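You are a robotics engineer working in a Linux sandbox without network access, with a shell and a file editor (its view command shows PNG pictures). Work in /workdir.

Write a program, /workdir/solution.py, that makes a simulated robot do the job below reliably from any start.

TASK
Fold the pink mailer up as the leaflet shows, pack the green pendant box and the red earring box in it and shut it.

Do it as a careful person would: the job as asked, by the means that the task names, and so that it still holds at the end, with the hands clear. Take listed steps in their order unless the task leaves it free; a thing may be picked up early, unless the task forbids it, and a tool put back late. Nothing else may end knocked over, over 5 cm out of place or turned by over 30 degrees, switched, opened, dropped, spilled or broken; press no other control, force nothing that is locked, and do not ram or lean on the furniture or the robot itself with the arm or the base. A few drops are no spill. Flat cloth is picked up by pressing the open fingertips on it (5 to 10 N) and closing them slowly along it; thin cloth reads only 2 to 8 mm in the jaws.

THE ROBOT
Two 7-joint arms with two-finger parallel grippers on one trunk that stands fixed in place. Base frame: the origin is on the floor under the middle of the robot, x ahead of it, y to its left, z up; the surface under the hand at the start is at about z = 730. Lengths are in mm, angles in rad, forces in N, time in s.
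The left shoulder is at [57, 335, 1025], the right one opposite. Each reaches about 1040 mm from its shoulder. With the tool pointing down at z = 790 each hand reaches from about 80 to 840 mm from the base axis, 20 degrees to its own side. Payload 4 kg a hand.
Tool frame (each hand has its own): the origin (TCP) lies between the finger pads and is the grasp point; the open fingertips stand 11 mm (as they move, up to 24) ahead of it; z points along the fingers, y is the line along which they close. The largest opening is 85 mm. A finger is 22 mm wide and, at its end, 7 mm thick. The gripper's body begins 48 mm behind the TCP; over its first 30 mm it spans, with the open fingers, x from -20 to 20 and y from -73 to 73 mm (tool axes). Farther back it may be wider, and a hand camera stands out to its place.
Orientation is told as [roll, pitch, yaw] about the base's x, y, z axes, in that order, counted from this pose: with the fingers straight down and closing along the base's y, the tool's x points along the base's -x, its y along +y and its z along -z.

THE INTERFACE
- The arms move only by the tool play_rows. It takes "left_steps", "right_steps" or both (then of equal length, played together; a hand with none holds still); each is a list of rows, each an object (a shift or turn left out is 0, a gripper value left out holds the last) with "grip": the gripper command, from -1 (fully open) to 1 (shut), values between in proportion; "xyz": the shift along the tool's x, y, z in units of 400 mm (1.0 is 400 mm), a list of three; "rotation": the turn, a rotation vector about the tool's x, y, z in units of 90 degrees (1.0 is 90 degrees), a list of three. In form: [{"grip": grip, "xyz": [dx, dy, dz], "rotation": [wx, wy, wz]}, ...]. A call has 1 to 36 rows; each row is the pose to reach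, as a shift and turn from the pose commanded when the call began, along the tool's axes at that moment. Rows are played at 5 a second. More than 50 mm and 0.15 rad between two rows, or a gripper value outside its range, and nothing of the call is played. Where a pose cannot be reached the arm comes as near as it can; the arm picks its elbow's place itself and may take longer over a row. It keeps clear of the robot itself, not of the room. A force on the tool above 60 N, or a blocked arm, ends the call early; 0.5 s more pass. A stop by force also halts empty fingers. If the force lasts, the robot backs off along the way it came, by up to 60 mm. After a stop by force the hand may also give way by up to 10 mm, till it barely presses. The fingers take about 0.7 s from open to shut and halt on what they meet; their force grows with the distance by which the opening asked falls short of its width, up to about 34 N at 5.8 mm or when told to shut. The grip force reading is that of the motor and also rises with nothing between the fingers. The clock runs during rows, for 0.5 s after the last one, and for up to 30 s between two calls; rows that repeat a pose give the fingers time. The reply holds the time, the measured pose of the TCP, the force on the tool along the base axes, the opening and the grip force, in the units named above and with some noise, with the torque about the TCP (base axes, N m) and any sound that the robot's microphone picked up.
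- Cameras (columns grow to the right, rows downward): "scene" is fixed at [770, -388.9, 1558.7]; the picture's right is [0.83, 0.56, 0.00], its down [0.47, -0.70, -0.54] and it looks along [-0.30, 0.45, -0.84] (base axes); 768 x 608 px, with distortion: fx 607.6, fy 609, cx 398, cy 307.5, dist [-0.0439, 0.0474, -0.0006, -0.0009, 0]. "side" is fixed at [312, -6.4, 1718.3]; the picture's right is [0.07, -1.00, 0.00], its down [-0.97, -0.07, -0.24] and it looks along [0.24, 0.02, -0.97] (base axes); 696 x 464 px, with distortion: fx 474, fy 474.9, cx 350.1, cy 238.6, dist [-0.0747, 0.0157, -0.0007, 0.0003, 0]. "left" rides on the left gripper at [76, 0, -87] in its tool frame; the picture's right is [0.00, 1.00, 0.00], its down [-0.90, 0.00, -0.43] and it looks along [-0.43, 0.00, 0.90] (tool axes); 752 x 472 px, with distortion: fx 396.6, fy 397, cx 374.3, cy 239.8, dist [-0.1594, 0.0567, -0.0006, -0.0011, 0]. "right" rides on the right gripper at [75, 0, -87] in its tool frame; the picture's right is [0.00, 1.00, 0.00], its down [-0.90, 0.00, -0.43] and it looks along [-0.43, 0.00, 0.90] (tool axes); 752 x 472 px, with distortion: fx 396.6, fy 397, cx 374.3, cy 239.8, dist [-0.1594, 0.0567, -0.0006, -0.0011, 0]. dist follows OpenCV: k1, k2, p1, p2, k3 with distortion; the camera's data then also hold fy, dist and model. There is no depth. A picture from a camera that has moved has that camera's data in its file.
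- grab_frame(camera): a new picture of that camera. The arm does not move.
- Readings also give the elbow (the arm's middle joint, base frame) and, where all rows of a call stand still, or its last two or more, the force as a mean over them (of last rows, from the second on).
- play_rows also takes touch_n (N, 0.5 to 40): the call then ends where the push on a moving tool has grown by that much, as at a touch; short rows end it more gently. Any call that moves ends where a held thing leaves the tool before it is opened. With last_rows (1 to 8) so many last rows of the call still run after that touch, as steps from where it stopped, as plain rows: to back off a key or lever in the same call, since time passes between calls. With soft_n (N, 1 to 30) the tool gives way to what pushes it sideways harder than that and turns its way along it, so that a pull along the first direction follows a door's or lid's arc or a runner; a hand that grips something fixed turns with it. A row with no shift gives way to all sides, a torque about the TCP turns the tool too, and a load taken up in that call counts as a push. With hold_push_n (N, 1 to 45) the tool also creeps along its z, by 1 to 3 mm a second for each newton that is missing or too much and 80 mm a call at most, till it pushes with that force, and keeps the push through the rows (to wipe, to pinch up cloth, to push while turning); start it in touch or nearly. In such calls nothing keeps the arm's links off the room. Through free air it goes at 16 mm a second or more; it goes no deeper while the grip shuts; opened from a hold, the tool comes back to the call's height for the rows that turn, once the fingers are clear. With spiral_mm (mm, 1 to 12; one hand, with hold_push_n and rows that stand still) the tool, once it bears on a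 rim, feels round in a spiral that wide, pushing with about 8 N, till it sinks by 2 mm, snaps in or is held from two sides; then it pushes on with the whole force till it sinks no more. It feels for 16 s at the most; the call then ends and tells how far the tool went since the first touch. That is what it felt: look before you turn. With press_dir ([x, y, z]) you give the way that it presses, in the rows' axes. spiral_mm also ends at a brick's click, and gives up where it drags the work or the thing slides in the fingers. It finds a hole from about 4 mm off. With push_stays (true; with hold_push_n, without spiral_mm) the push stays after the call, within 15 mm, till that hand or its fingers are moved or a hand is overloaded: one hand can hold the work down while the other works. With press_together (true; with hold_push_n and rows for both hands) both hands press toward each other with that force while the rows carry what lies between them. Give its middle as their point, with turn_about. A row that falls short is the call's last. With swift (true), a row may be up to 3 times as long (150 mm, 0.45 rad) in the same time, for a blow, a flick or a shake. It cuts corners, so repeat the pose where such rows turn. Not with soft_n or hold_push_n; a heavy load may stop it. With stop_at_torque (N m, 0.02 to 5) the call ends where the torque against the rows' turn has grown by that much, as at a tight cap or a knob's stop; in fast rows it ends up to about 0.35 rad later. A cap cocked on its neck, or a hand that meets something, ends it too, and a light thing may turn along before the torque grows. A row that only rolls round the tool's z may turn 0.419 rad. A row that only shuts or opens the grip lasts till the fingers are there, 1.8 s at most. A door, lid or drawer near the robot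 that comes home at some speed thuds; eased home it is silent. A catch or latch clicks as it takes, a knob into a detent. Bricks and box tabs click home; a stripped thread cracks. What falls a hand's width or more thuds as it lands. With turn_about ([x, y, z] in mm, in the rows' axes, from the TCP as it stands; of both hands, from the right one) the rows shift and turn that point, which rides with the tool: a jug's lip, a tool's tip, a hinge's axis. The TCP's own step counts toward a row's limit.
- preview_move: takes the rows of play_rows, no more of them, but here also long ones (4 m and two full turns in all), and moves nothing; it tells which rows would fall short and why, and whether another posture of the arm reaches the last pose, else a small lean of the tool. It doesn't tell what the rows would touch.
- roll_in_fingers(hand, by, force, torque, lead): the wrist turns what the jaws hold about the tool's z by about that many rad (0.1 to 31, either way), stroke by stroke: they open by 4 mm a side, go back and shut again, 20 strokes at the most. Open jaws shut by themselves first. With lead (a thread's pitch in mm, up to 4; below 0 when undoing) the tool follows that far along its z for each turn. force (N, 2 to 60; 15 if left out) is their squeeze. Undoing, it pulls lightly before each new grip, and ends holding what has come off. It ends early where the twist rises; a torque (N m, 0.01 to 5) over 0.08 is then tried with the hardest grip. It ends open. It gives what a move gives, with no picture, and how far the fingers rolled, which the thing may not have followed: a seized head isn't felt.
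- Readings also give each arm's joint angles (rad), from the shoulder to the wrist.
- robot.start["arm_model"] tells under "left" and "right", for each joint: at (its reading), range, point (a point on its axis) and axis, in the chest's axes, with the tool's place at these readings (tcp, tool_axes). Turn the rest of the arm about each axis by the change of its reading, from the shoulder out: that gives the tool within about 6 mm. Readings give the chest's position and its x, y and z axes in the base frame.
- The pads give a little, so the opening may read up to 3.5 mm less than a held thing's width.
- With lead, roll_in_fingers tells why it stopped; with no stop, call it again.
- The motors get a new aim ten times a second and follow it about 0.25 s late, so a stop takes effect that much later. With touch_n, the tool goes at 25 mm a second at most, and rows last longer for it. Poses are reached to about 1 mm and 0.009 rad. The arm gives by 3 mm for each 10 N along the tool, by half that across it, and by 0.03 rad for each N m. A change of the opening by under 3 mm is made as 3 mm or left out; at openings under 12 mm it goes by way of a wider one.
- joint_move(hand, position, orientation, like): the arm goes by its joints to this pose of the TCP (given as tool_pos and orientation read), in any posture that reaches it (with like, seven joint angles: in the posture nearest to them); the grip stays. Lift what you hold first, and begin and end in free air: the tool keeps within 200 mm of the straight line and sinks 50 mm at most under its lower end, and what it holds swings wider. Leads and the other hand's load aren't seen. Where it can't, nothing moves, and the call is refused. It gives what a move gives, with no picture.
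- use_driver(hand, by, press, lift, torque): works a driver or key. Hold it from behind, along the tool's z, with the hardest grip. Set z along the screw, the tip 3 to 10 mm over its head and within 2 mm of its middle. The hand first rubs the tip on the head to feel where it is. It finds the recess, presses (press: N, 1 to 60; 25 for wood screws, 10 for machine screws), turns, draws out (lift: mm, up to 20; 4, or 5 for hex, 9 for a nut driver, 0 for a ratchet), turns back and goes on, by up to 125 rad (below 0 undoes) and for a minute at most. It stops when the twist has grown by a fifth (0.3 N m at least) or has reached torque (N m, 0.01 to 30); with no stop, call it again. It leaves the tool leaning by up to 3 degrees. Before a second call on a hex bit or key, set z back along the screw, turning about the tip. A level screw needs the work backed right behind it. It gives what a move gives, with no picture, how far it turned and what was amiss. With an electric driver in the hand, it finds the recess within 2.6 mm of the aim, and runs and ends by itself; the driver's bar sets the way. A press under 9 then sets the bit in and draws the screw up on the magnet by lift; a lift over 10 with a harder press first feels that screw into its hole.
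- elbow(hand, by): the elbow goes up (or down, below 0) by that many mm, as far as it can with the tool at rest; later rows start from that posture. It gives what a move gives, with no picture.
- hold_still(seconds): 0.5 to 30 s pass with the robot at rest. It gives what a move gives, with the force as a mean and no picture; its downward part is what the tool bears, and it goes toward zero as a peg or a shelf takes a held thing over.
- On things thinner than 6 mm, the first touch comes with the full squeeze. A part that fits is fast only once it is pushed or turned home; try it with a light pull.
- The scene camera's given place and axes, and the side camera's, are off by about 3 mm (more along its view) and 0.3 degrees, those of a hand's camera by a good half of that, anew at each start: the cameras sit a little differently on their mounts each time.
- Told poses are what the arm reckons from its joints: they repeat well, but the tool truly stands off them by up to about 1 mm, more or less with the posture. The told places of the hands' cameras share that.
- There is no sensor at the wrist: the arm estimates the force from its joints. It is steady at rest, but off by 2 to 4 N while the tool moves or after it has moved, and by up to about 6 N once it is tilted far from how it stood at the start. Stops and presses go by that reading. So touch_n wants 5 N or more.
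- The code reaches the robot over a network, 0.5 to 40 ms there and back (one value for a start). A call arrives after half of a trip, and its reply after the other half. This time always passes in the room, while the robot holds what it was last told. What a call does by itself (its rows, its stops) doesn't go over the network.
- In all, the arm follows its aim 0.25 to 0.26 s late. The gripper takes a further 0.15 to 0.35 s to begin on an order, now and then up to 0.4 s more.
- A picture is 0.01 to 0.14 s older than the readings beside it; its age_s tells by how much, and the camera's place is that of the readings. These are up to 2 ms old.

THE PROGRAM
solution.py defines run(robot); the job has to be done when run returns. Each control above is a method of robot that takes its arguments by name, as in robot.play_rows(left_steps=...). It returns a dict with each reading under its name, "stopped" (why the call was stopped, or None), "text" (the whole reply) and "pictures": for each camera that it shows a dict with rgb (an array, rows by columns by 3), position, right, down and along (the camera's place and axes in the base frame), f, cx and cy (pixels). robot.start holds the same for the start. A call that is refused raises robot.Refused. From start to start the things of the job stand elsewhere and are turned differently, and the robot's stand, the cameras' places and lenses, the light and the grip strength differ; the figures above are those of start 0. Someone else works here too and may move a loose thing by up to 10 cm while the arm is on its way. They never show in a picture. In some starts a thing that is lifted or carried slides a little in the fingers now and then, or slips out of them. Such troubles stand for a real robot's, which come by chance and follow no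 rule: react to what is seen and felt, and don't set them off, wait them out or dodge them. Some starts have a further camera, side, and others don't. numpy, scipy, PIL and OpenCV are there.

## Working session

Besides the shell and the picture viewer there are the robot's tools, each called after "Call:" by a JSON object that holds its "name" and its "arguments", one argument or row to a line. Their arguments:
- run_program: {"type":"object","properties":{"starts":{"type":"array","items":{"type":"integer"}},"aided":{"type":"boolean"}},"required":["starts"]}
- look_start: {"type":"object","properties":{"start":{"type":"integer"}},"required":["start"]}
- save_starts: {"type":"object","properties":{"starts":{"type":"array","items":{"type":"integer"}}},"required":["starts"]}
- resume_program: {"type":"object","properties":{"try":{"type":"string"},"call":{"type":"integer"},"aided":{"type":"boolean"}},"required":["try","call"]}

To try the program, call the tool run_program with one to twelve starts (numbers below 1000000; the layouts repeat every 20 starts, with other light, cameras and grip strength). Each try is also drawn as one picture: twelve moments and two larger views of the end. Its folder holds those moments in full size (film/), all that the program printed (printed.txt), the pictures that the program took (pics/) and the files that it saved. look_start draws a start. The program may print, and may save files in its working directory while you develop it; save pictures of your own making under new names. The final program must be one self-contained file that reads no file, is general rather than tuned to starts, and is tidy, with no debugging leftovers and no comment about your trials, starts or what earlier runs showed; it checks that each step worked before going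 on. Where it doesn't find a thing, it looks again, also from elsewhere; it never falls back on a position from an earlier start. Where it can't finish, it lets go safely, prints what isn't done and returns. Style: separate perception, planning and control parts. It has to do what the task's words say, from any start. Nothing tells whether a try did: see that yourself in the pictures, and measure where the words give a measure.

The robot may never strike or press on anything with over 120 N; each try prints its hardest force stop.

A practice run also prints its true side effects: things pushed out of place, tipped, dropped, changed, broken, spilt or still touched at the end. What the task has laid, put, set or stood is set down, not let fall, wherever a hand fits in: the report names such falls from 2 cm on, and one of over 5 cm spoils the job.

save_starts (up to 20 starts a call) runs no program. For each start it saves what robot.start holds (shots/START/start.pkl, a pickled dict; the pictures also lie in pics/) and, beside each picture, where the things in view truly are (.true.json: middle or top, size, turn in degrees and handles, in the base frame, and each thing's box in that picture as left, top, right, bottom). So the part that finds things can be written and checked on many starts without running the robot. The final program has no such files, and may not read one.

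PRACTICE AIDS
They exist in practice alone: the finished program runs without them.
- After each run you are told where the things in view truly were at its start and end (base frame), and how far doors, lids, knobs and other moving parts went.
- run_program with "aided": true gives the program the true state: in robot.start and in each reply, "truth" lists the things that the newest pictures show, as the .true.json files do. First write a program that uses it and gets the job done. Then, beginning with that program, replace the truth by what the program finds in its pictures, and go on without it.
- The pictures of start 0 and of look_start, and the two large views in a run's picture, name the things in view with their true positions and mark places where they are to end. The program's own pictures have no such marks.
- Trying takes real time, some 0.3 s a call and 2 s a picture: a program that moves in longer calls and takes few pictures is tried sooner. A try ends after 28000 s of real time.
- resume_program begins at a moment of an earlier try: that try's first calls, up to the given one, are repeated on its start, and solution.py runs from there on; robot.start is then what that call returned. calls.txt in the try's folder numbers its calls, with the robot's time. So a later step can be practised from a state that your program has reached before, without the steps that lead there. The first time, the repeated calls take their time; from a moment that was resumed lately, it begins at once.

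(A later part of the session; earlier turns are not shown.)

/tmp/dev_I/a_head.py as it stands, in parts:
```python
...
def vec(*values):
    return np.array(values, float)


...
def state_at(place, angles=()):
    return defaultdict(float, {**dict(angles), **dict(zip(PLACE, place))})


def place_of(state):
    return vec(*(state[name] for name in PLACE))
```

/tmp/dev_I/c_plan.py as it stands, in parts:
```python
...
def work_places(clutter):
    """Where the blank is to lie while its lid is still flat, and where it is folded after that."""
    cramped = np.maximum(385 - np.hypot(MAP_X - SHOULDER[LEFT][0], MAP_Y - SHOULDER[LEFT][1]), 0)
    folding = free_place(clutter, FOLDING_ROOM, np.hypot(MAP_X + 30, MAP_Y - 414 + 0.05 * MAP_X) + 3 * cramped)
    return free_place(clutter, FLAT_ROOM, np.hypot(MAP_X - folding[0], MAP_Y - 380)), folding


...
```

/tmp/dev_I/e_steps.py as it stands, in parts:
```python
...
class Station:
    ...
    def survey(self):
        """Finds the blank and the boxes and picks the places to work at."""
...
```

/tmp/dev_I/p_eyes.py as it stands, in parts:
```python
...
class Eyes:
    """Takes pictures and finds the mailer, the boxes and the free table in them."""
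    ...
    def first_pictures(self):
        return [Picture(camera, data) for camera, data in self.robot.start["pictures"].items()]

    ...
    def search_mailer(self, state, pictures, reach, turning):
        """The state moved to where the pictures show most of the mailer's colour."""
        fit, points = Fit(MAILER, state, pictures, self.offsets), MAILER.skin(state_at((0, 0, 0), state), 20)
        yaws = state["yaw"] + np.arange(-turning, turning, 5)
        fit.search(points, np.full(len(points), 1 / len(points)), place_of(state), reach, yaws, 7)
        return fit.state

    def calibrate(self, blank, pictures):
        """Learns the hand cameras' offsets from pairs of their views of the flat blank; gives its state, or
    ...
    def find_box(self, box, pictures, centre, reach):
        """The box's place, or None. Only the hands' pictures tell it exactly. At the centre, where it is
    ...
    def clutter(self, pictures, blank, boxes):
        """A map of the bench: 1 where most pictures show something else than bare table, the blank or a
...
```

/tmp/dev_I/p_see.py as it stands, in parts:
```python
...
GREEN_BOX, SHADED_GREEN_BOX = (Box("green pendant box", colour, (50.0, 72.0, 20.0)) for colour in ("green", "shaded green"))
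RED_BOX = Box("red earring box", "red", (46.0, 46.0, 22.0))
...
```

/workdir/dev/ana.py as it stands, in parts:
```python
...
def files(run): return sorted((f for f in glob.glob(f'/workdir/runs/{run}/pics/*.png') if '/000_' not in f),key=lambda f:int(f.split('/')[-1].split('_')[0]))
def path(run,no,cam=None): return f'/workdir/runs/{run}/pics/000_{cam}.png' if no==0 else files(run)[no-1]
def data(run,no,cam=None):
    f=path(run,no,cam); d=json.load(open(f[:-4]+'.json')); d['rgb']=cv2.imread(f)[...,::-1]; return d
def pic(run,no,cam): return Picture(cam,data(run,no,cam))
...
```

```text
truly, parts that move: pink mailer left back ear turns from 90 (shut) to 0 (open) degrees: 0 at the start, -27.8 to 148.8 on the way, 89.5 at the end; pink mailer back wall turns from 90 (shut) to 0 (open) degrees: -0 at the start, -0.1 to 148.3 on the way, 91.1 at the end; pink mailer left lid wing turns from 90 (shut) to 0 (open) degrees: 0 at the start, 0 to 161.7 on the way, 94.3 at the end; pink mailer left outer wall turns from 90 (shut) to 0 (open) degrees: -0 at the start, -0.2 to 90.4 on the way, 89.6 at the end; pink mailer left wall top turns from 90 (shut) to 0 (open) degrees: 0 at the start, -2.4 to 99.8 on the way, 93 at the end; pink mailer lid turns from 90 (shut) to 0 (open) degrees: -0 at the start, -4.5 to 91.4 on the way, 91.4 at the end; pink mailer left inner wall turns from 90 (shut) to 0 (open) degrees: 0 at the start, 0 to 108.7 on the way, 86.4 at the end; pink mailer left front ear turns from 90 (shut) to 0 (open) degrees: -0 at the start, -39.8 to 159.9 on the way, 89.5 at the end
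The mailer is folded, packed and shut.

start 268: the program ran to its end; ended at 680 s after 325 calls; force stops 0; side effects: none; picture: runs/068_start268/film.png
truly, at the start (base frame, mm): pink mailer middle [495.0, 283.0, 731.0], turned -97.0 degrees; green pendant box middle [681.0, -1.0, 740.0], turned -87.0 degrees; pink mailer inside top [499.0, 283.0, 733.0], turned -97.0 degrees; red earring box middle [580.0, 17.0, 741.0], turned -99.0 degrees; pink mailer left inner wall middle [517.0, 469.0, 731.0], turned to 0.0 degrees (shut 90.0, open 0.0); purple t-shirt middle [446.0, 635.0, 754.0], its own corners (two of the hem, then the upper outer ends) [[402.0, 657.0, 735.0], [434.0, 653.0, 736.0], [384.0, 666.0, 737.0], [476.0, 582.0, 735.0]], the middle of its top edge [453.0, 704.0, 736.0], 28% lying open; shirt tray middle [540.0, 644.0, 750.0], turned -90.0 degrees; pink mailer left wall top middle [513.0, 434.0, 731.0], turned to 0.0 degrees (shut 90.0, open 0.0); blue t-shirt middle [637.0, 652.0, 757.0], its own corners (two of the hem, then the upper outer ends) [[686.0, 707.0, 769.0], [688.0, 556.0, 736.0], [542.0, 637.0, 735.0], [669.0, 726.0, 761.0]], the middle of its top edge [683.0, 718.0, 736.0], 25% lying open; pink mailer left outer wall middle [509.0, 398.0, 731.0], turned to -0.0 degrees (shut 90.0, open 0.0); pink mailer left back ear middle [592.0, 376.0, 731.0], turned to 0.0 degrees (shut 90.0, open 0.0); pink mailer left front ear middle [423.0, 397.0, 731.0], turned to -0.0 degrees (shut 90.0, open 0.0); yellow duster middle [420.0, -438.0, 742.0], its own corners [[521.0, -392.0, 739.0], [493.0, -459.0, 737.0], [336.0, -507.0, 731.0], [322.0, -371.0, 731.0]], 40% lying open; pink mailer left lid wing middle [676.0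, 358.0, 731.0], turned to 0.0 degrees (shut 90.0, open 0.0); pink flannel middle [659.0, -423.0, 749.0], its own corners [[652.0, -442.0, 731.0], [690.0, -512.0, 731.0], [714.0, -470.0, 749.0], [582.0, -362.0, 731.0]], 23% lying open; pink mailer back wall middle [581.0, 273.0, 731.0], turned to -0.0 degrees (shut 90.0, open 0.0)
truly, at the end (base frame, mm): pink mailer middle [419.0, 217.0, 731.0], turned -88.0 degrees; green pendant box middle [421.0, 254.0, 743.0], turned -89.0 degrees; pink mailer inside top [423.0, 217.0, 733.0], turned -88.0 degrees; red earring box middle [423.0, 182.0, 744.0], turned 1.0 degrees; pink mailer right wall top middle [421.0, 137.0, 796.0], turned to 93.0 degrees (shut 90.0, open 0.0); pink mailer right outer wall middle [421.0, 133.0, 764.0], turned to 89.6 degrees (shut 90.0, open 0.0); pink mailer right front ear middle [390.0, 136.0, 763.0], turned to 89.5 degrees (shut 90.0, open 0.0); pink mailer left wall top middle [417.0, 297.0, 796.0], turned to 92.2 degrees (shut 90.0, open 0.0); pink mailer right inner wall middle [421.0, 140.0, 764.0], turned to 86.4 degrees (shut 90.0, open 0.0); pink mailer right lid wing middle [422.0, 146.0, 770.0], turned to 93.5 degrees (shut 90.0, open 0.0); pink mailer right back ear middle [450.0, 137.0, 762.0], turned to 89.5 degrees (shut 90.0, open 0.0); pink mailer left front ear middle [386.0, 296.0, 763.0], turned to 89.5 degrees (shut 90.0, open 0.0); pink mailer left outer wall middle [416.0, 300.0, 764.0], turned to 89.6 degrees (shut 90.0, open 0.0); pink mailer left inner wall middle [417.0, 293.0, 764.0], turned to 87.2 degrees (shut 90.0, open 0.0); pink mailer left lid wing middle [418.0, 288.0, 770.0], turned to 92.1 degrees (shut 90.0, open 0.0); pink mailer left back ear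 middle [446.0, 298.0, 762.0], turned to 89.5 degrees (shut 90.0, open 0.0)
truly, parts that move: pink mailer left inner wall turns from 90 (shut) to 0 (open) degrees: 0 at the start, 0 to 110.3 on the way, 87.2 at the end; pink mailer left wall top turns from 90 (shut) to 0 (open) degrees: 0 at the start, -5.3 to 94 on the way, 92.2 at the end; pink mailer left outer wall turns from 90 (shut) to 0 (open) degrees: -0 at the start, -0.1 to 90.4 on the way, 89.6 at the end; pink mailer left back ear turns from 90 (shut) to 0 (open) degrees: 0 at the start, -27.8 to 154.4 on the way, 89.5 at the end; pink mailer left front ear turns from 90 (shut) to 0 (open) degrees: -0 at the start, -38.1 to 157.1 on the way, 89.5 at the end; pink mailer left lid wing turns from 90 (shut) to 0 (open) degrees: 0 at the start, 0 to 158.1 on the way, 92.1 at the end; pink mailer back wall turns from 90 (shut) to 0 (open) degrees: -0 at the start, -0 to 148.3 on the way, 91.1 at the end; pink mailer right outer wall turns from 90 (shut) to 0 (open) degrees: -0 at the start, -0.2 to 90.4 on the way, 89.6 at the end
The mailer is folded, packed and shut.

start 269: the program ran to its end; ended at 690 s after 332 calls; force stops 0; side effects: none; picture: runs/068_start269/film.png
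truly, at the start (base frame, mm): pink mailer middle [467.0, 170.0, 731.0], turned -85.0 degrees; green pendant box middle [726.0, -92.0, 740.0], turned -112.0 degrees; pink mailer inside top [471.0, 170.0, 733.0], turned -85.0 degrees; red earring box middle [585.0, -78.0, 741.0], turned -104.0 degrees; folded teal t-shirt middle [565.0, -251.0, 760.0], turned -89.0 degrees; folded teal t-shirt middle [573.0, -248.0, 740.0], turned -91.0 degrees; pink mailer left wall top middle [453.0, 321.0, 731.0], turned to 0.0 degrees (shut 90.0, open 0.0); pink mailer left outer wall middle [456.0, 285.0, 731.0], turned to -0.0 degrees (shut 90.0, open 0.0); pink mailer left inner wall middle [450.0, 356.0, 731.0], turned to 0.0 degrees (shut 90.0, open 0.0); pink mailer left front ear middle [373.0, 265.0, 731.0], turned to -0.0 degrees (shut 90.0, open 0.0); pink mailer right inner wall middle [484.0, -16.0, 731.0], turned to 0.0 degrees (shut 90.0, open 0.0); pink mailer left back ear middle [542.0, 281.0, 731.0], turned to 0.0 degrees (shut 90.0, open 0.0); pink mailer right wall top middle [481.0, 19.0, 731.0], turned to 0.0 degrees (shut 90.0, open 0.0); pink mailer front wall middle [381.0, 162.0, 731.0], turned to 0.0 degrees (shut 90.0, open 0.0); pink mailer back wall middle [553.0, 178.0, 731.0], turned to -0.0 degrees (shut 90.0, open 0.0); pink mailer left lid wing middle [629.0, 281.0, 731.0], turned to 0.0 degrees (shut 90.0, open 0.0)
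truly, at the end (base frame, mm): pink mailer middle [430.0, 113.0, 731.0], turned -91.0 degrees; green pendant box middle [432.0, 150.0, 743.0], turned -90.0 degrees; pink mailer inside top [434.0, 113.0, 733.0], turned -91.0 degrees; red earring box middle [431.0, 77.0, 744.0], turned -92.0 degrees; pink mailer right wall top middle [429.0, 33.0, 796.0], turned to 93.0 degrees (shut 90.0, open 0.0); pink mailer right outer wall middle [429.0, 30.0, 764.0], turned to 89.6 degrees (shut 90.0, open 0.0); pink mailer left wall top middle [431.0, 194.0, 796.0], turned to 92.6 degrees (shut 90.0, open 0.0); pink mailer right front ear middle [399.0, 34.0, 763.0], turned to 89.5 degrees (shut 90.0, open 0.0); pink mailer right lid wing middle [430.0, 42.0, 770.0], turned to 91.9 degrees (shut 90.0, open 0.0); pink mailer right inner wall middle [429.0, 37.0, 764.0], turned to 86.4 degrees (shut 90.0, open 0.0); pink mailer right back ear middle [459.0, 33.0, 762.0], turned to 89.5 degrees (shut 90.0, open 0.0); pink mailer left front ear middle [400.0, 194.0, 763.0], turned to 89.5 degrees (shut 90.0, open 0.0); pink mailer left outer wall middle [431.0, 197.0, 764.0], turned to 89.6 degrees (shut 90.0, open 0.0); pink mailer left inner wall middle [431.0, 190.0, 764.0], turned to 86.8 degrees (shut 90.0, open 0.0); pink mailer left lid wing middle [432.0, 184.0, 770.0], turned to 92.8 degrees (shut 90.0, open 0.0); pink mailer left back ear middle [460.0, 193.0, 762.0], turned to 89.5 degrees (shut 90.0, open 0.0)
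truly, parts that move: pink mailer left wall top turns from 90 (shut) to 0 (open) degrees: 0 at the start, -5.3 to 95.9 on the way, 92.6 at the end; pink mailer left outer wall turns from 90 (shut) to 0 (open) degrees: -0 at the start, -0.4 to 90.4 on the way, 89.6 at the end; pink mailer left inner wall turns from 90 (shut) to 0 (open) degrees: 0 at the start, 0 to 109.6 on the way, 86.8 at the end; pink mailer left front ear turns from 90 (shut) to 0 (open) degrees: -0 at the start, -36.9 to 158.9 on the way, 89.5 at the end; pink mailer right inner wall turns from 90 (shut) to 0 (open) degrees: 0 at the start, 0 to 108.1 on the way, 86.4 at the end; pink mailer left back ear turns from 90 (shut) to 0 (open) degrees: 0 at the start, -26.8 to 150.5 on the way, 89.5 at the end; pink mailer right wall top turns from 90 (shut) to 0 (open) degrees: 0 at the start, -5.1 to 99.7 on the way, 93 at the end; pink mailer front wall turns from 90 (shut) to 0 (open) degrees: 0 at the start, 0 to 150.9 on the way, 89.3 at the end
The mailer is folded, packed and shut.

start 270: the program ran to its end; ended at 791 s after 403 calls; force stops 0; side effects: none; picture: runs/068_start270/film.png
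truly, at the start (base frame, mm): pink mailer middle [558.0, 21.0, 731.0], turned -47.0 degrees; green pendant box middle [735.0, -231.0, 740.0], turned -74.0 degrees; pink mailer inside top [561.0, 23.0, 733.0], turned -47.0 degrees; red earring box middle [597.0, -199.0, 741.0], turned -96.0 degrees; folded teal t-shirt middle [565.0, -351.0, 760.0], turned -89.0 degrees; folded teal t-shirt middle [573.0, -348.0, 740.0], turned -91.0 degrees; pink mailer left wall top middle [454.0, 131.0, 731.0], turned to 0.0 degrees (shut 90.0, open 0.0); pink mailer left inner wall middle [430.0, 157.0, 731.0], turned to 0.0 degrees (shut 90.0, open 0.0); pink mailer left outer wall middle [478.0, 105.0, 731.0], turned to -0.0 degrees (shut 90.0, open 0.0); pink mailer left front ear middle [425.0, 38.0, 731.0], turned to -0.0 degrees (shut 90.0, open 0.0); pink mailer left back ear middle [549.0, 155.0, 731.0], turned to 0.0 degrees (shut 90.0, open 0.0); pink mailer right front ear middle [567.0, -113.0, 731.0], turned to -0.0 degrees (shut 90.0, open 0.0); pink mailer front wall middle [495.0, -38.0, 731.0], turned to 0.0 degrees (shut 90.0, open 0.0); pink mailer back wall middle [621.0, 80.0, 731.0], turned to -0.0 degrees (shut 90.0, open 0.0); pink mailer left lid wing middle [617.0, 208.0, 731.0], turned to 0.0 degrees (shut 90.0, open 0.0); pink mailer right inner wall middle [686.0, -115.0, 731.0], turned to 0.0 degrees (shut 90.0, open 0.0)
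truly, at the end (base frame, mm): pink mailer middle [430.0, 34.0, 731.0], turned -90.0 degrees; green pendant box middle [433.0, 71.0, 743.0], turned -90.0 degrees; pink mailer inside top [434.0, 34.0, 733.0], turned -90.0 degrees; red earring box middle [434.0, 0.0, 744.0], turned 1.0 degrees; pink mailer right wall top middle [431.0, -46.0, 796.0], turned to 93.0 degrees (shut 90.0, open 0.0); pink mailer left wall top middle [430.0, 115.0, 796.0], turned to 92.6 degrees (shut 90.0, open 0.0); pink mailer right outer wall middle [431.0, -49.0, 764.0], turned to 89.6 degrees (shut 90.0, open 0.0); pink mailer right front ear middle [400.0, -46.0, 763.0], turned to 89.5 degrees (shut 90.0, open 0.0); pink mailer right inner wall middle [431.0, -42.0, 764.0], turned to 86.3 degrees (shut 90.0, open 0.0); pink mailer right lid wing middle [432.0, -37.0, 770.0], turned to 92.3 degrees (shut 90.0, open 0.0); pink mailer right back ear middle [460.0, -46.0, 762.0], turned to 89.5 degrees (shut 90.0, open 0.0); pink mailer left front ear middle [400.0, 114.0, 763.0], turned to 89.5 degrees (shut 90.0, open 0.0); pink mailer left outer wall middle [430.0, 118.0, 764.0], turned to 89.6 degrees (shut 90.0, open 0.0); pink mailer left inner wall middle [430.0, 111.0, 764.0], turned to 86.8 degrees (shut 90.0, open 0.0); pink mailer left lid wing middle [432.0, 106.0, 770.0], turned to 91.7 degrees (shut 90.0, open 0.0); pink mailer left back ear middle [460.0, 115.0, 762.0], turned to 89.5 degrees (shut 90.0, open 0.0)
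truly, parts that move: pink mailer left wall top turns from 90 (shut) to 0 (open) degrees: 0 at the start, -5.2 to 95.2 on the way, 92.6 at the end; pink mailer left inner wall turns from 90 (shut) to 0 (open) degrees: 0 at the start, 0 to 111.3 on the way, 86.8 at the end; pink mailer left outer wall turns from 90 (shut) to 0 (open) degrees: -0 at the start, -0.1 to 90.4 on the way, 89.6 at the end; pink mailer left front ear turns from 90 (shut) to 0 (open) degrees: -0 at the start, -37 to 156.1 on the way, 89.5 at the end; pink mailer left back ear turns from 90 (shut) to 0 (open) degrees: 0 at the start, -26.8 to 154.7 on the way, 89.5 at the end; pink mailer right front ear turns from 90 (shut) to 0 (open) degrees: -0 at the start, -37 to 156.6 on the way, 89.5 at the end; pink mailer front wall turns from 90 (shut) to 0 (open) degrees: 0 at the start, 0 to 151 on the way, 89.2 at the end; pink mailer back wall turns from 90 (shut) to 0 (open) degrees: -0 at the start, -0 to 147.7 on the way, 91.2 at the end
While packing the red earring box: stopped in row 1 (right hand): the held thing left the tool.
The mailer is folded, packed and shut.

start 271: the program ran to its end; ended at 747 s after 384 calls; force stops 0; side effects: none; picture: runs/068_start271/film.png
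truly, at the start (base frame, mm): pink mailer middle [323.0, 48.0, 731.0], turned -70.0 degrees; green pendant box middle [593.0, -145.0, 740.0], turned -99.0 degrees; pink mailer inside top [327.0, 49.0, 733.0], turned -70.0 degrees; red earring box middle [503.0, -140.0, 741.0], turned -106.0 degrees; folded teal t-shirt middle [415.0, -301.0, 760.0], turned -89.0 degrees; folded teal t-shirt middle [423.0, -298.0, 740.0], turned -91.0 degrees; pink mailer right inner wall middle [388.0, -128.0, 731.0], turned to 0.0 degrees (shut 90.0, open 0.0); pink mailer right wall top middle [375.0, -95.0, 731.0], turned to 0.0 degrees (shut 90.0, open 0.0); pink mailer right outer wall middle [363.0, -61.0, 731.0], turned to -0.0 degrees (shut 90.0, open 0.0); pink mailer right back ear middle [439.0, -20.0, 731.0], turned to 0.0 degrees (shut 90.0, open 0.0); pink mailer lid middle [484.0, 107.0, 731.0], turned to -0.0 degrees (shut 90.0, open 0.0); pink mailer back wall middle [404.0, 78.0, 731.0], turned to -0.0 degrees (shut 90.0, open 0.0); pink mailer left lid wing middle [451.0, 197.0, 731.0], turned to 0.0 degrees (shut 90.0, open 0.0); pink mailer left back ear middle [367.0, 175.0, 731.0], turned to 0.0 degrees (shut 90.0, open 0.0); pink mailer tuck flap middle [560.0, 135.0, 731.0], turned to -0.0 degrees (shut 90.0, open 0.0); pink mailer right lid wing middle [517.0, 17.0, 731.0], turned to 0.0 degrees (shut 90.0, open 0.0)
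truly, at the end (base frame, mm): pink mailer middle [398.0, 72.0, 731.0], turned -90.0 degrees; green pendant box middle [399.0, 106.0, 743.0], turned -89.0 degrees; pink mailer inside top [402.0, 72.0, 733.0], turned -90.0 degrees; red earring box middle [399.0, 31.0, 744.0], turned -90.0 degrees; pink mailer right wall top middle [398.0, -8.0, 796.0], turned to 92.9 degrees (shut 90.0, open 0.0); pink mailer left wall top middle [398.0, 152.0, 796.0], turned to 92.6 degrees (shut 90.0, open 0.0); pink mailer right outer wall middle [398.0, -12.0, 764.0], turned to 89.6 degrees (shut 90.0, open 0.0); pink mailer right lid wing middle [399.0, 0.0, 770.0], turned to 90.5 degrees (shut 90.0, open 0.0); pink mailer right front ear middle [368.0, -8.0, 763.0], turned to 89.5 degrees (shut 90.0, open 0.0); pink mailer right inner wall middle [398.0, -5.0, 764.0], turned to 86.5 degrees (shut 90.0, open 0.0); pink mailer left front ear middle [368.0, 152.0, 763.0], turned to 89.5 degrees (shut 90.0, open 0.0); pink mailer right back ear middle [428.0, -8.0, 762.0], turned to 89.5 degrees (shut 90.0, open 0.0); pink mailer left outer wall middle [398.0, 155.0, 764.0], turned to 89.6 degrees (shut 90.0, open 0.0); pink mailer left inner wall middle [398.0, 148.0, 764.0], turned to 86.8 degrees (shut 90.0, open 0.0); pink mailer left lid wing middle [400.0, 143.0, 770.0], turned to 92.9 degrees (shut 90.0, open 0.0); folded teal t-shirt middle [415.0, -301.0, 760.0], turned -89.0 degrees
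truly, parts that move: pink mailer right inner wall turns from 90 (shut) to 0 (open) degrees: 0 at the start, 0 to 109.6 on the way, 86.5 at the end; pink mailer right wall top turns from 90 (shut) to 0 (open) degrees: 0 at the start, -4.6 to 99.1 on the way, 92.9 at the end; pink mailer right outer wall turns from 90 (shut) to 0 (open) degrees: -0 at the start, -0.7 to 90.4 on the way, 89.6 at the end; pink mailer right back ear turns from 90 (shut) to 0 (open) degrees: 0 at the start, -27.8 to 159.3 on the way, 89.5 at the end; pink mailer lid turns from 90 (shut) to 0 (open) degrees: -0 at the start, -5.3 to 91.4 on the way, 91.4 at the end; pink mailer back wall turns from 90 (shut) to 0 (open) degrees: -0 at the start, -0 to 148.3 on the way, 91.2 at the end; pink mailer left lid wing turns from 90 (shut) to 0 (open) degrees: 0 at the start, 0 to 159.2 on the way, 92.9 at the end; pink mailer left back ear turns from 90 (shut) to 0 (open) degrees: 0 at the start, -27.8 to 149.7 on the way, 89.5 at the end
The mailer is folded, packed and shut.
```

View /workdir/runs/068_start265/film.png

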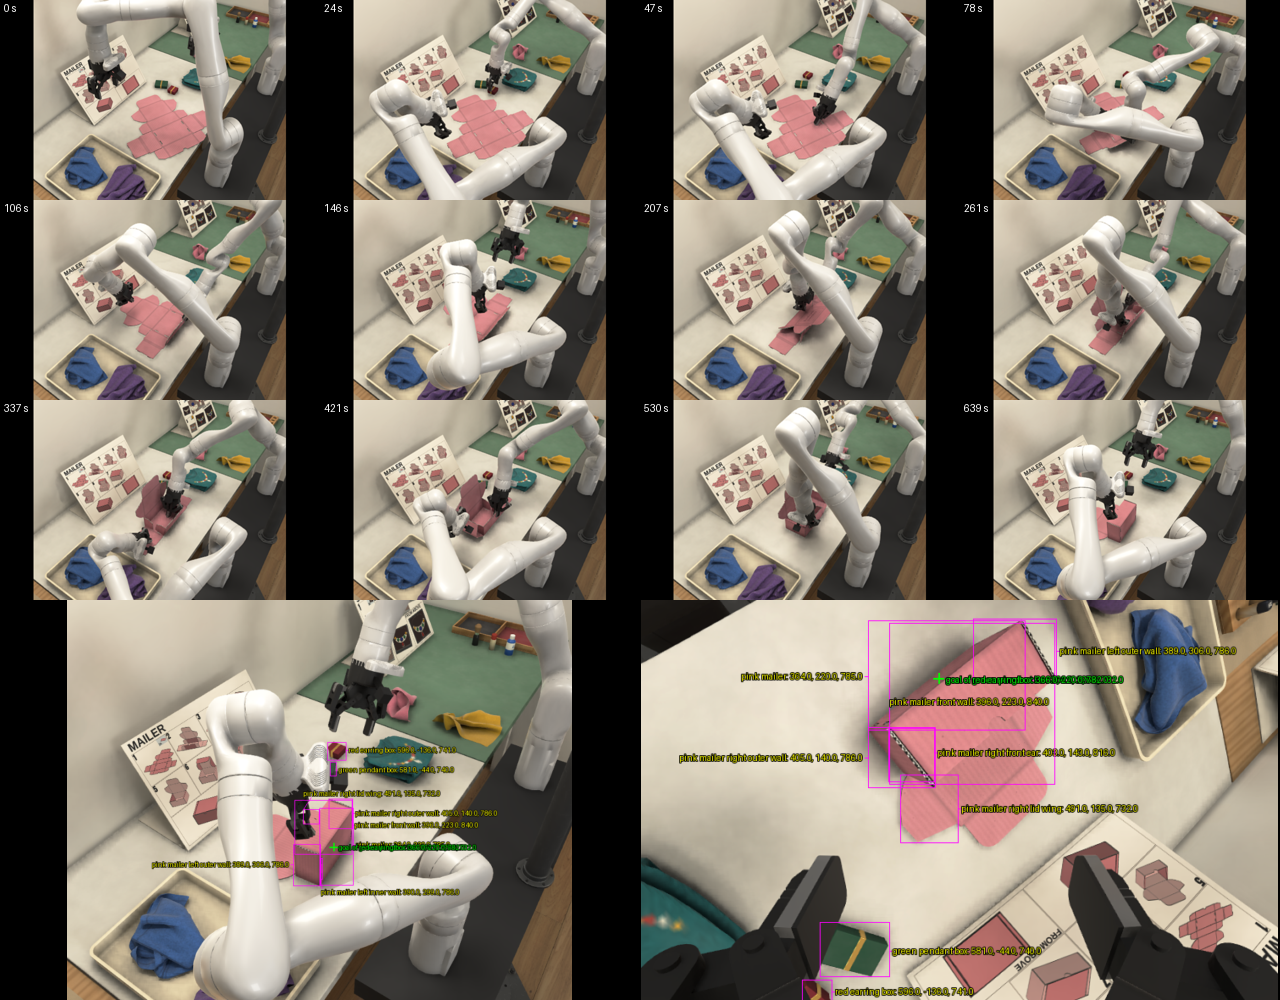

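```bash
cd /workdir/runs/068_start265; ls; wc -l calls.txt; sed -n 215,320p calls.txt | cut -c1-150; ls pics | grep png | tail -60 | tr '\n' ' '; cat /workdir/dev/ana.py
```

```text
calls.txt
film
film.png
pics
printed.txt
solution.py
316 calls.txt
215 452.6 s play_rows
216 452.7 s grab_frame
217 452.8 s grab_frame
218 454.6 s play_rows
219 455.9 s play_rows
220 455.9 s grab_frame
221 456.0 s grab_frame
222 457.6 s play_rows
223 461.8 s play_rows
224 463.5 s play_rows
225 464.6 s play_rows
226 468.3 s play_rows
227 474.1 s play_rows
228 477.6 s hold_still
229 480.3 s play_rows
230 484.3 s play_rows
231 486.4 s play_rows
232 492.1 s play_rows
233 495.5 s play_rows
234 501.0 s hold_still
235 502.9 s play_rows
236 506.3 s play_rows
237 507.4 s play_rows
238 515.6 s play_rows
239 515.7 s grab_frame
240 515.7 s grab_frame
241 517.4 s play_rows
242 520.6 s joint_move
243 521.7 s play_rows
244 526.5 s play_rows
245 526.5 s grab_frame
246 526.6 s grab_frame
247 530.1 s play_rows
248 530.1 s grab_frame
249 530.2 s grab_frame
250 531.9 s play_rows
251 537.5 s play_rows
252 539.5 s play_rows
253 541.8 s play_rows
254 543.6 s play_rows
255 545.0 s play_rows
256 547.2 s play_rows
257 552.0 s play_rows
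258 552.0 s grab_frame
259 552.1 s grab_frame
260 557.2 s play_rows
261 557.2 s grab_frame
262 557.3 s grab_frame
263 560.7 s play_rows
264 560.7 s grab_frame
265 560.8 s grab_frame
266 561.6 s play_rows
267 564.7 s play_rows
268 565.5 s play_rows
269 567.8 s play_rows
270 568.5 s play_rows
271 570.5 s play_rows
272 575.6 s play_rows
273 575.7 s grab_frame
274 575.7 s grab_frame
275 580.2 s play_rows
276 580.2 s grab_frame
277 580.3 s grab_frame
278 583.7 s play_rows
279 583.7 s grab_frame
280 583.8 s grab_frame
281 588.4 s play_rows
282 590.5 s play_rows
283 594.4 s play_rows
284 594.4 s grab_frame
285 594.5 s grab_frame
286 599.7 s play_rows
287 599.8 s grab_frame
288 599.8 s grab_frame
289 603.4 s play_rows
290 603.4 s grab_frame
291 603.4 s grab_frame
292 604.2 s play_rows
293 607.4 s play_rows
294 608.1 s play_rows
295 610.5 s play_rows
296 611.2 s play_rows
297 613.1 s play_rows
298 615.0 s play_rows
299 616.3 s play_rows
300 624.0 s play_rows
301 624.8 s play_rows
302 624.8 s grab_frame
303 624.9 s grab_frame
304 627.5 s play_rows
305 627.5 s grab_frame
306 627.6 s grab_frame
307 630.4 s play_rows
308 630.5 s grab_frame
309 630.5 s grab_frame
310 633.6 s play_rows
311 633.7 s grab_frame
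312 633.7 s grab_frame
313 635.7 s play_rows
314 636.9 s play_rows
315 637.6 s play_rows
316 638.7 s play_rows
141_left.png 142_right.png 146_left.png 147_right.png 164_left.png 165_right.png 171_left.png 172_right.png 178_left.png 179_right.png 199_left.png 200_right.png 202_left.png 203_right.png 209_left.png 210_right.png 230_left.png 231_right.png 233_left.png 234_right.png 237_left.png 238_right.png 251_left.png 252_right.png 254_left.png 255_right.png 258_left.png 259_right.png 279_left.png 280_right.png 285_left.png 286_right.png 289_left.png 290_right.png 299_left.png 300_right.png 302_left.png 303_right.png 306_left.png 307_right.png 315_left.png 316_right.png 318_left.png 319_right.png 321_left.png 322_right.png 327_left.png 328_right.png 330_left.png 331_right.png 333_left.png 334_right.png 346_left.png 347_right.png 349_left.png 350_right.png 352_left.png 353_right.png 355_left.png 356_right.png import sys,glob,json,pickle,time,cv2,numpy as np
G={}; exec(compile(''.join(open(f'/workdir/dev/{f}.py').read() for f in ('a_head','p_see','p_eyes','b_pose','c_plan')),'see','exec'),G); globals().update(G)
import functools
@functools.lru_cache(None)
def files(run): return sorted((f for f in glob.glob(f'/workdir/runs/{run}/pics/*.png') if '/000_' not in f),key=lambda f:int(f.split('/')[-1].split('_')[0]))
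def path(run,no,cam=None): return f'/workdir/runs/{run}/pics/000_{cam}.png' if no==0 else files(run)[no-1]
def data(run,no,cam=None):
    f=path(run,no,cam); d=json.load(open(f[:-4]+'.json')); d['rgb']=cv2.imread(f)[...,::-1]; return d
def pic(run,no,cam): return Picture(cam,data(run,no,cam))
def records(run,kind=None): return [r for r in pickle.load(open(f'/workdir/runs/{run}/records.pkl','rb')) if kind in (None,r['kind'])]
def offs(r): o=defaultdict(lambda:np.zeros(9)); o.update({k:np.r_[v,np.zeros(9-len(v))] for k,v in r['offsets'].items()}); return o
def st(d): return defaultdict(float,d)
def overlay(run,no,cam,fit=None,crop=None,label=''):
    rgb=data(run,no,cam)['rgb']; im=cv2.resize(np.ascontiguousarray(rgb[...,::-1]),None,fx=2,fy=2,interpolation=cv2.INTER_CUBIC)
    if fit:
        f=Fit(fit.shape,fit.state,[pic(run,no,cam)],fit.offsets); e=f.edges(2)[0]; fr=f.shape.frames(f.state)
        for p,s in zip(e.picture.pixels(carried(fr,e.owner,e.flat),f.offsets),e.strength): cv2.circle(im,tuple(np.round(p*2+.5).astype(int)),3,(0,200,0) if s>.5 else (255,0,0),-1)
    if crop: x0,y0,x1,y1=[2*c for c in crop]; im=im[y0:y1,x0:x1]
    im=cv2.resize(im,(752,472),interpolation=cv2.INTER_AREA); cv2.putText(im,f'{run} {no} {label}',(5,20),0,.6,(0,0,255),2); return im
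def mont(ims,cols=2,scale=1):
    ims=list(ims)
    while len(ims)%cols: ims.append(ims[0]*0)
    im=np.vstack([np.hstack(ims[i:i+cols]) for i in range(0,len(ims),cols)]); cv2.imwrite('/workdir/view/z.png',cv2.resize(im,None,fx=scale,fy=scale,interpolation=cv2.INTER_AREA)); print('written')
```

```bash
cd /workdir/dev; python3 - <<'E'
import cv2,numpy as np
P='/workdir/runs/068_start265/pics/'
ims=[]
for n in ('279_left','286_right','290_right','299_left','300_right','307_right','315_left','316_right','327_left','328_right','334_right','346_left'):
    im=cv2.imread(P+n+'.png'); cv2.putText(im,n,(5,25),0,.9,(0,0,255),2); ims.append(cv2.resize(im,(564,354),interpolation=cv2.INTER_AREA))
cv2.imwrite('/workdir/view/z.png',np.vstack([np.hstack(ims[i:i+3]) for i in range(0,12,3)]))
E
```

```text
(no output)
```

View /workdir/view/z.png

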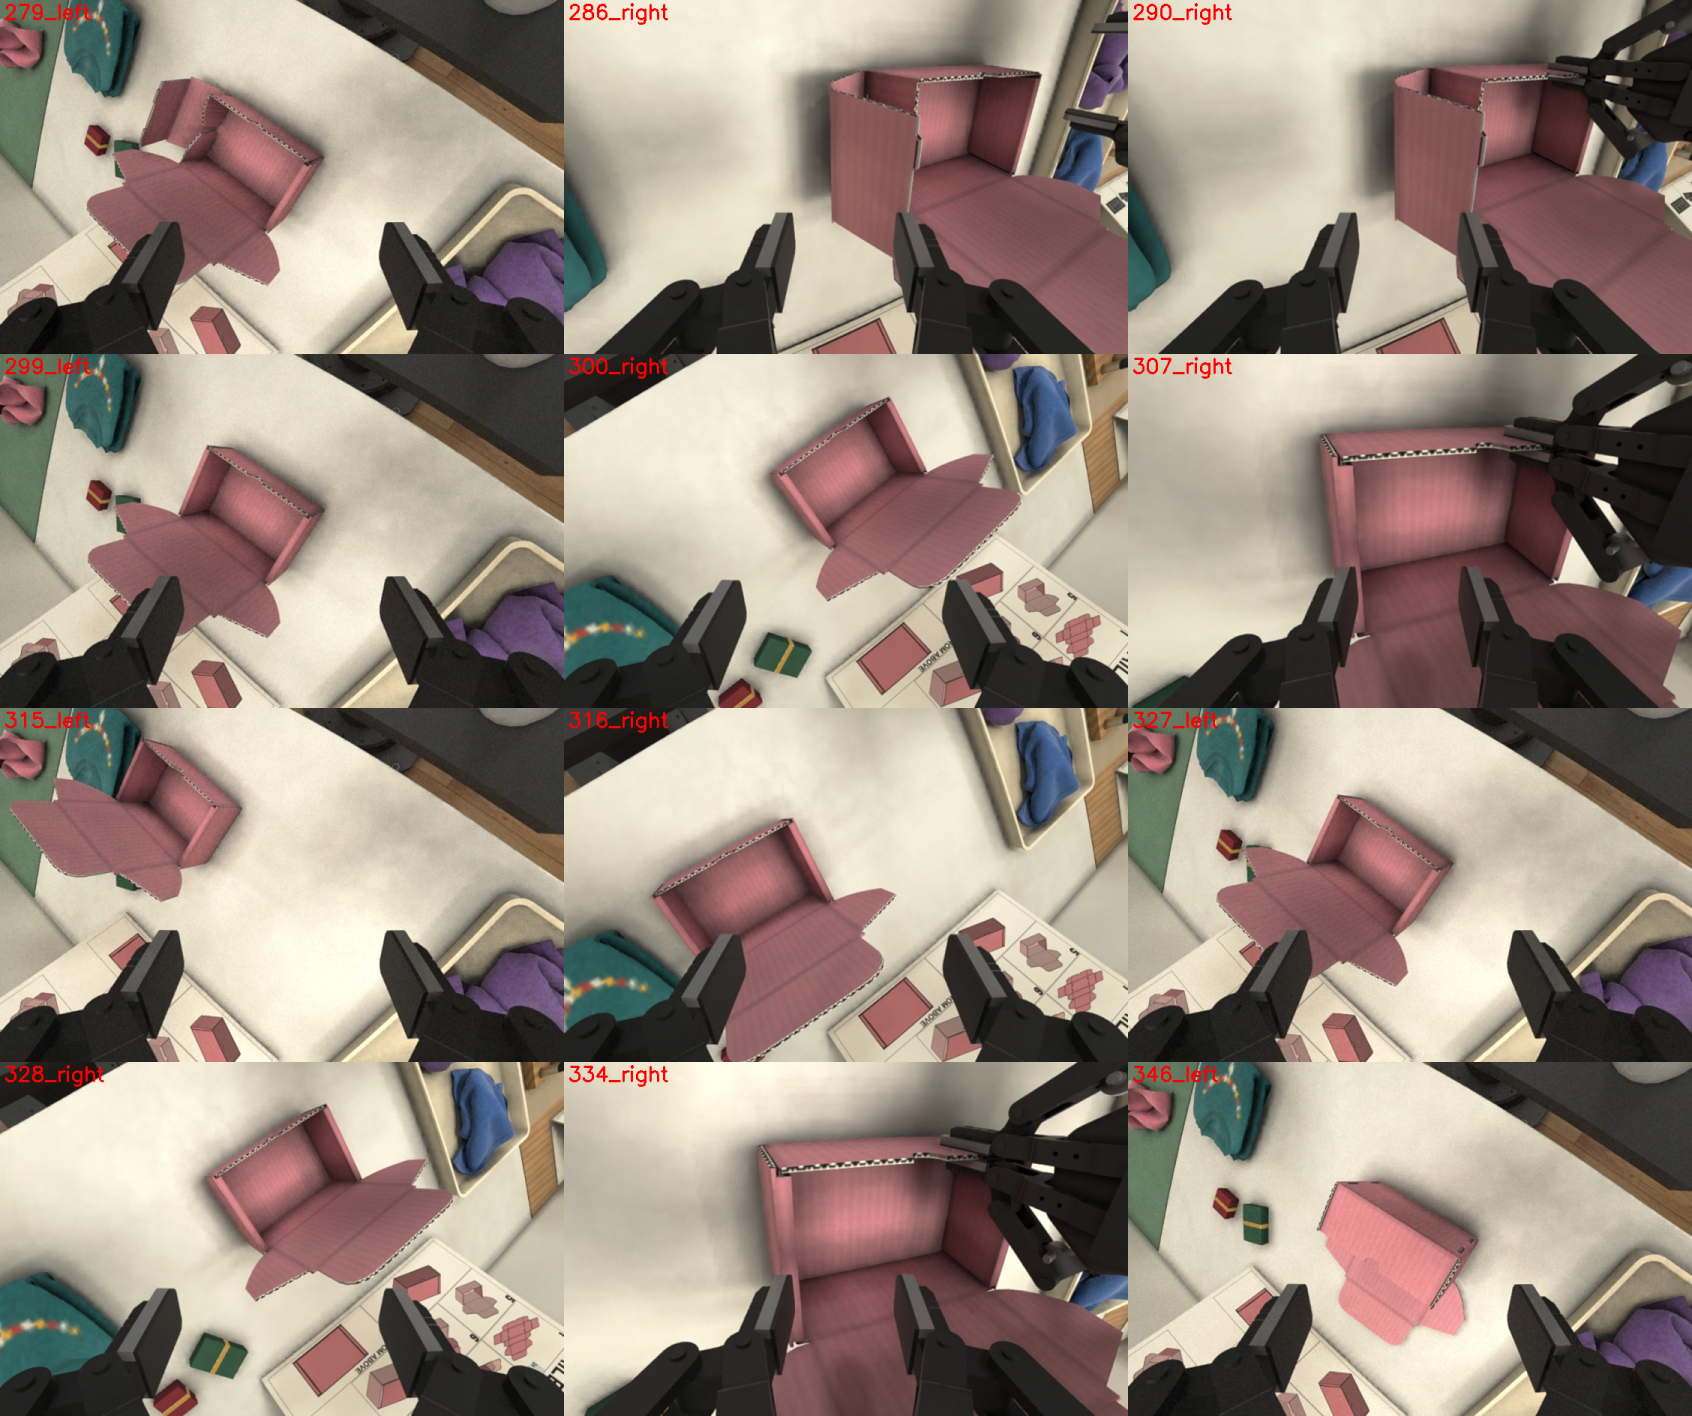

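```bash
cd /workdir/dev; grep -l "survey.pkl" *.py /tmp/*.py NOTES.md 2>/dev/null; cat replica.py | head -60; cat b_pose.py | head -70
```

```text
dev_log.py
/tmp/cl.py
"""My own rough MuJoCo model of the blank and two floating hands (bench frame), with the robot's API, for trying paths."""
import numpy as np, mujoco, pickle, cv2
from scipy.spatial.transform import Rotation as Rot
import model as Md, geo
TB=np.array([[0.,-1,0],[1,0,0],[0,0,1]]); ZT=np.array([0,0,730.])
LEN=dict(front=160,back=160,lid=143,flap=133,ear=60,outer=110,top=102,inner=102,wing=96)
LONG={'front':'front wall','back':'back wall','lid':'lid','flap':'tuck flap','outer':'outer wall','top':'wall top','inner':'inner wall','wing':'lid wing','ear':'ear'}
def f(a): return ' '.join(f'{x:.6f}' for x in np.ravel(a))
def quat(R): return Rot.from_matrix(R).as_quat()[[3,0,1,2]]
def mat(q): return Rot.from_quat(np.array(q)[[1,2,3,0]]).as_matrix()
class Refused(Exception): pass
class Replica:
    Refused=Refused
    def __init__(s,place,K=1.5e-3/12,mu=.37,boxes=(),rev=-10,start=18,locked={}):
        meshes='';s.K=K
        def geom(n,poly,tag=''):
            nonlocal meshes
            v=[(x,y,z) for x,y in poly for z in(0,2.6)]; meshes+=f'<mesh name="{n}{tag}" vertex="{f(np.array(v)/1e3)}"/>'
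            return f'<geom name="{n}{tag}" type="mesh" mesh="{n}{tag}" density="190" contype="1" conaffinity="7"/>'
        def rect(n,x0,x1,y0,y1,tag): return f'<geom name="{n}{tag}" type="box" pos="{f(np.array([(x0+x1)/2,(y0+y1)/2,1.3])/1e3)}" size="{f(np.abs([x1-x0,y1-y0,2.6])/2e3)}" density="190" contype="1" conaffinity="7"/>'
        def body(n):
            par,piv,ax,poly=Md.PANELS[n]; k=n.split()[-1]; sg=-1 if n.startswith('left') else 1
            if par is None:
                g='<freejoint name="floor"/>'+rect(n,-74.5,74.5,-54,54,'')
                for sg in(1,-1):
                    g+=rect(n,sg*79,sg*83,-54,54,f'#{sg}')
                    for a,b in((-54,-39),(-17,17),(39,54)): g+=rect(n,sg*74.5,sg*79,a,b,f'#{sg}{a}')
            else:
                g=f'<joint name="{n}" type="hinge" pos="{f(np.array([*piv,1.3])/1e3)}" axis="{ax[0]} {ax[1]} 0" range="{rev} 179" stiffness="{(30 if n in locked else K*LEN[k]*57.3)}" damping="{(.3 if n in locked else K*LEN[k]*57.3*.03)}" armature="1.5e-4"/>'
                if k=='inner':
                    poly=[(x if abs(x)<200 else sg*217,y) for x,y in poly]; g+=rect(n,sg*217,sg*219,20,36,'#a')+rect(n,sg*217,sg*219,-20,-36,'#b')
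                if k=='outer': poly=[(x if abs(x)>84 else sg*84.4,y) for x,y in poly]
                if k in('front','back'): poly=[(x,y if abs(y)!=54 else np.sign(y)*55.4) for x,y in poly]
                g+=geom(n,poly)
            return f'<body name="{n}">{g}'+''.join(body(c) for c,v in Md.PANELS.items() if v[0]==n)+'</body>'
        B=body('floor'); s.hb=Md.hand_boxes(85); half=(len([b for b in s.hb if b[3] in('pad','fing','knuck','foll','coup','drv')]))//2
        eq=''
        for h in('left','right'):
            gs=['','','']
            for i,(c,R,hh,nm) in enumerate(s.hb):
                gs[(1+i//half) if nm in('pad','fing') else 0]+=f'<geom name="{h[0].upper()}.{nm}#{i}" type="box" size="{f(hh/1e3)}" pos="{f(c/1e3)}" quat="{f(quat(R if np.linalg.det(R)>0 else R*[1,-1,1]))}" mass="0" contype="2" conaffinity="4"/>'
            ine=lambda m,I:f'<inertial pos="0 0 0" mass="{m}" diaginertia="{I} {I} {I}"/>'
            B+=f'<body name="{h}" gravcomp="1">'+ine(1,.01)+''.join(f'<joint name="{h}{i}" type="slide" axis="{f(np.eye(3)[i])}" stiffness="{1800}" damping="110" frictionloss="1"/>' for i in range(3))+f'<joint name="{h}r" type="ball" stiffness="33" damping="1.2"/>'+gs[0]
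            for j,sg in((1,1),(2,-1)): B+=f'<body name="{h}f{j}" gravcomp="1">'+ine(.2,1e-3)+f'<joint name="{h}f{j}" type="slide" axis="0 {sg} 0" range="-0.0425 0" damping="100"/>{gs[j]}</body>'
            B+='</body>'; eq+=f'<joint joint1="{h}f1" joint2="{h}f2" solref="0.004 1" solimp="0.99 0.999 0.001"/>'
        s.boxes=boxes
        for n,sz,p in boxes: B+=f'<body name="{n}" pos="{p[0]/1e3} {p[1]/1e3} {(sz[2]/2+(p[3] if len(p)>3 else 0))/1e3}" euler="0 0 {p[2]}"><freejoint/><geom name="{n}" type="box" size="{f(np.array(sz)/2e3)}" mass=".03" contype="1" conaffinity="7"/></body>'
        xml=f'''<mujoco><option timestep="0.002" integrator="implicitfast" cone="elliptic" impratio="100"><flag multiccd="enable"/></option>
        <default><geom friction="{mu} .005 .0001" solref="0.004 1" solimp="0.97 0.995 0.0005"/><joint solreflimit="0.005 1"/></default><asset>{meshes}</asset>
        <worldbody><geom name="table" type="plane" size="2 2 .1" contype="4" conaffinity="3"/>{B}</worldbody><equality>{eq}</equality></mujoco>'''
        s.m=m=mujoco.MjModel.from_xml_string(xml); s.d=d=mujoco.MjData(m); s.half=half
        m.geom_sameframe[:]=0; m.dof_armature[:3]=.2; m.dof_armature[3:6]=6e-4; mujoco.mj_setConst(m,d)
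            if m.body(b).name.startswith(('left','right')) and ' ' not in m.body(b).name: m.body_bvhadr[b]=-1
        m.opt.disableflags|=mujoco.mjtDisableBit.mjDSBL_MIDPHASE
        d.qpos[:7]=[place[0]/1e3,place[1]/1e3,0,*quat(Md.turn((0,0,1),place[2]))]
        s.names=[n for n in Md.PANELS if n!='floor']; s.qa=np.array([m.joint(n).qposadr[0] for n in s.names]); s.rest=np.zeros(len(s.names)); s.peak=s.rest.copy(); s.lock=np.array([n in locked for n in s.names]); s.lockv=np.array([locked.get(n,0) for n in s.names]); d.qpos[s.qa]=np.radians(s.lockv)
        s.cmd={};s.w={};s.wc={};s.extra={};s.arm={};s.touch={};s.frames=[];s.warn={};s.startno=start
        for h,p in(('left',(-284,559,254)),('right',(200,505,264))):
            s.cmd[h]=(np.array(p,float),np.array([[0.,-1,0],[-1,0,0],[0,0,-1]])); s.w[h]=s.wc[h]=85.; s.extra[h]=np.zeros(3); s.arm[h]=geo.Arm(h,start); s.aim(h,*s.cmd[h]); a=m.joint(h+'0').qposadr[0]; d.qpos[a:a+7]=m.qpos_spring[a:a+7]

# ---------------------------------------------------------------- planning: hand poses and reach

DOWN = np.array([[0.0, -1.0, 0.0], [-1.0, 0.0, 0.0], [0.0, 0.0, -1.0]])
FULL_OPENING = 85.0
MIDDLE_TWIST = 137.0
SHOULDER = {LEFT: vec(-335, 57, 295), RIGHT: vec(335, 57, 295)}


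def tip_reach(opening):
    """How far the fingertips stand ahead of the TCP."""
    return np.sqrt(57.15 ** 2 - (opening / 2 - 5.7) ** 2) - 32.9


def leaning(lean):
    size = np.hypot(*lean)
    return turn((-lean[1] / size, lean[0] / size, 0), size) if size > 1e-6 else np.eye(3)


class Pose:
    """A hand's pose, told by the point between its fingertips.

    twist: the turn about the fingers; at 0 they close along x and the camera is on the robot's side.
    lean: the way (x, y) in which the hand's body leans from upright, as long as the angle.
    opening: the gap between the fingers; with squeeze they are told to shut on a thing that wide.
    """

    def __init__(self, tip, twist, lean=(0, 0), opening=0.0, squeeze=False):
        self.tip, self.twist, self.lean = vec(*tip), float(twist), vec(*lean)
        self.opening, self.squeeze = float(opening), squeeze

    @property
    def axes(self):
        return leaning(self.lean) @ spin(self.twist) @ DOWN

    @property
    def tcp(self):
        return self.tip - self.axes[:, 2] * tip_reach(self.opening)

    def but(self, **changes):
        return Pose(**{**vars(self), **changes})

    def turned_to(self, axes):
        body = -axes[:, 2]
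        lean = unit(body[:2]) * np.degrees(np.arctan2(np.hypot(*body[:2]), body[2]))
        upright = leaning(lean).T @ axes @ DOWN.T
        twist = np.degrees(np.arctan2(upright[1, 0], upright[0, 0]))
        return self.but(twist=nearest_turn(twist, self.twist), lean=lean)

    def swung(self, degrees):
        """Turned about the line along which the fingers close."""
        return self.turned_to(self.axes @ turn((0, 1, 0), degrees))

    def shifted(self, x=0.0, y=0.0, z=0.0):
        return self.but(tip=self.tip + vec(x, y, z))

    def at_height(self, z):
        return self.but(tip=(*self.tip[:2], z))

    def backed(self, distance):
        return self.but(tip=self.tip - distance * self.axes[:, 2])

    def mirrored(self, sign):
        """The right hand's pose as it is for sign 1, the left hand's counterpart for sign -1."""
        return self.but(tip=self.tip * (sign, 1, 1), twist=self.twist * sign, lean=self.lean * (sign, 1))

    def toward(self, other, share):
        def mix(name):
            return getattr(self, name) * (1 - share) + getattr(other, name) * share
        return Pose(mix("tip"), mix("twist"), mix("lean"), mix("opening"), other.squeeze)
```

```bash
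cd /workdir/dev; cat /tmp/cl.py; cat > /workdir/dev/resurvey.py <<'E'
"""re-runs the survey and later looks of a clean run offline: resurvey.py RUN"""
import sys; sys.path.insert(0,'/workdir/dev')
from ana import *
import types
run=sys.argv[1]; F=files(run); cam=lambda i:F[i-1].split('_')[-1][:-4]
start={'pictures':{c:data(run,0,c) for c in ('scene','side','left','right')}}
e=Eyes(types.SimpleNamespace(start=start)); P=e.first_pictures()
g=e.search_mailer(state_at(vec(-40,520,0)),P,380,180); V=[pic(run,i,cam(i)) for i in range(1,5)]
b=e.calibrate(g,V); bx=[e.find_box(x,P+V,vec(50,560,0),380) for x in (GREEN_BOX,RED_BOX)]
cl=e.clutter(V,b,bx); A,B=work_places(cl); print(place_of(b),A,B,{k:v.round(2) for k,v in e.offsets.items()})
pickle.dump((cl,A,B,dict(e.offsets)),open(f'/workdir/runs/{run}/survey.pkl','wb'))
E
python3 resurvey.py 068_start265
```

```text
import sys; sys.path.insert(0,'/workdir/dev')
import pickle,cv2,numpy as np
from sim import *
G=load(); globals().update(G)
ims=[]
for r in ('054_start48','054_start52','054_start56','054_start42'):
    c,A,B,off=pickle.load(open(f'/workdir/runs/{r}/survey.pkl','rb'))
    im=np.dstack([(255-c*200).astype(np.uint8)]*3)
    im[within([(B,FOLDING_ROOM)],MAP_X,MAP_Y)]//=np.array([2,1,1],np.uint8)
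    ims.append(cv2.resize(im[::-1],None,fx=2,fy=2,interpolation=0)); print(r,A,B,MAP_X.min(),MAP_X.max(),MAP_Y.min(),MAP_Y.max())
cv2.imwrite('/workdir/view/z.png',np.vstack([np.hstack(ims[:2]),np.hstack(ims[2:])]))
[-219.92495513  341.19176424  -26.97370938] [-176.  380.    0.] [-176.  422.    0.] {'left': array([ 0.05,  0.7 , -2.09, -0.05, -0.02,  0.05, -0.03,  0.03, -0.07]), 'right': array([-0.77,  1.7 , -3.2 , -0.09, -0.06, -0.07,  0.1 , -0.01,  0.01])}
```

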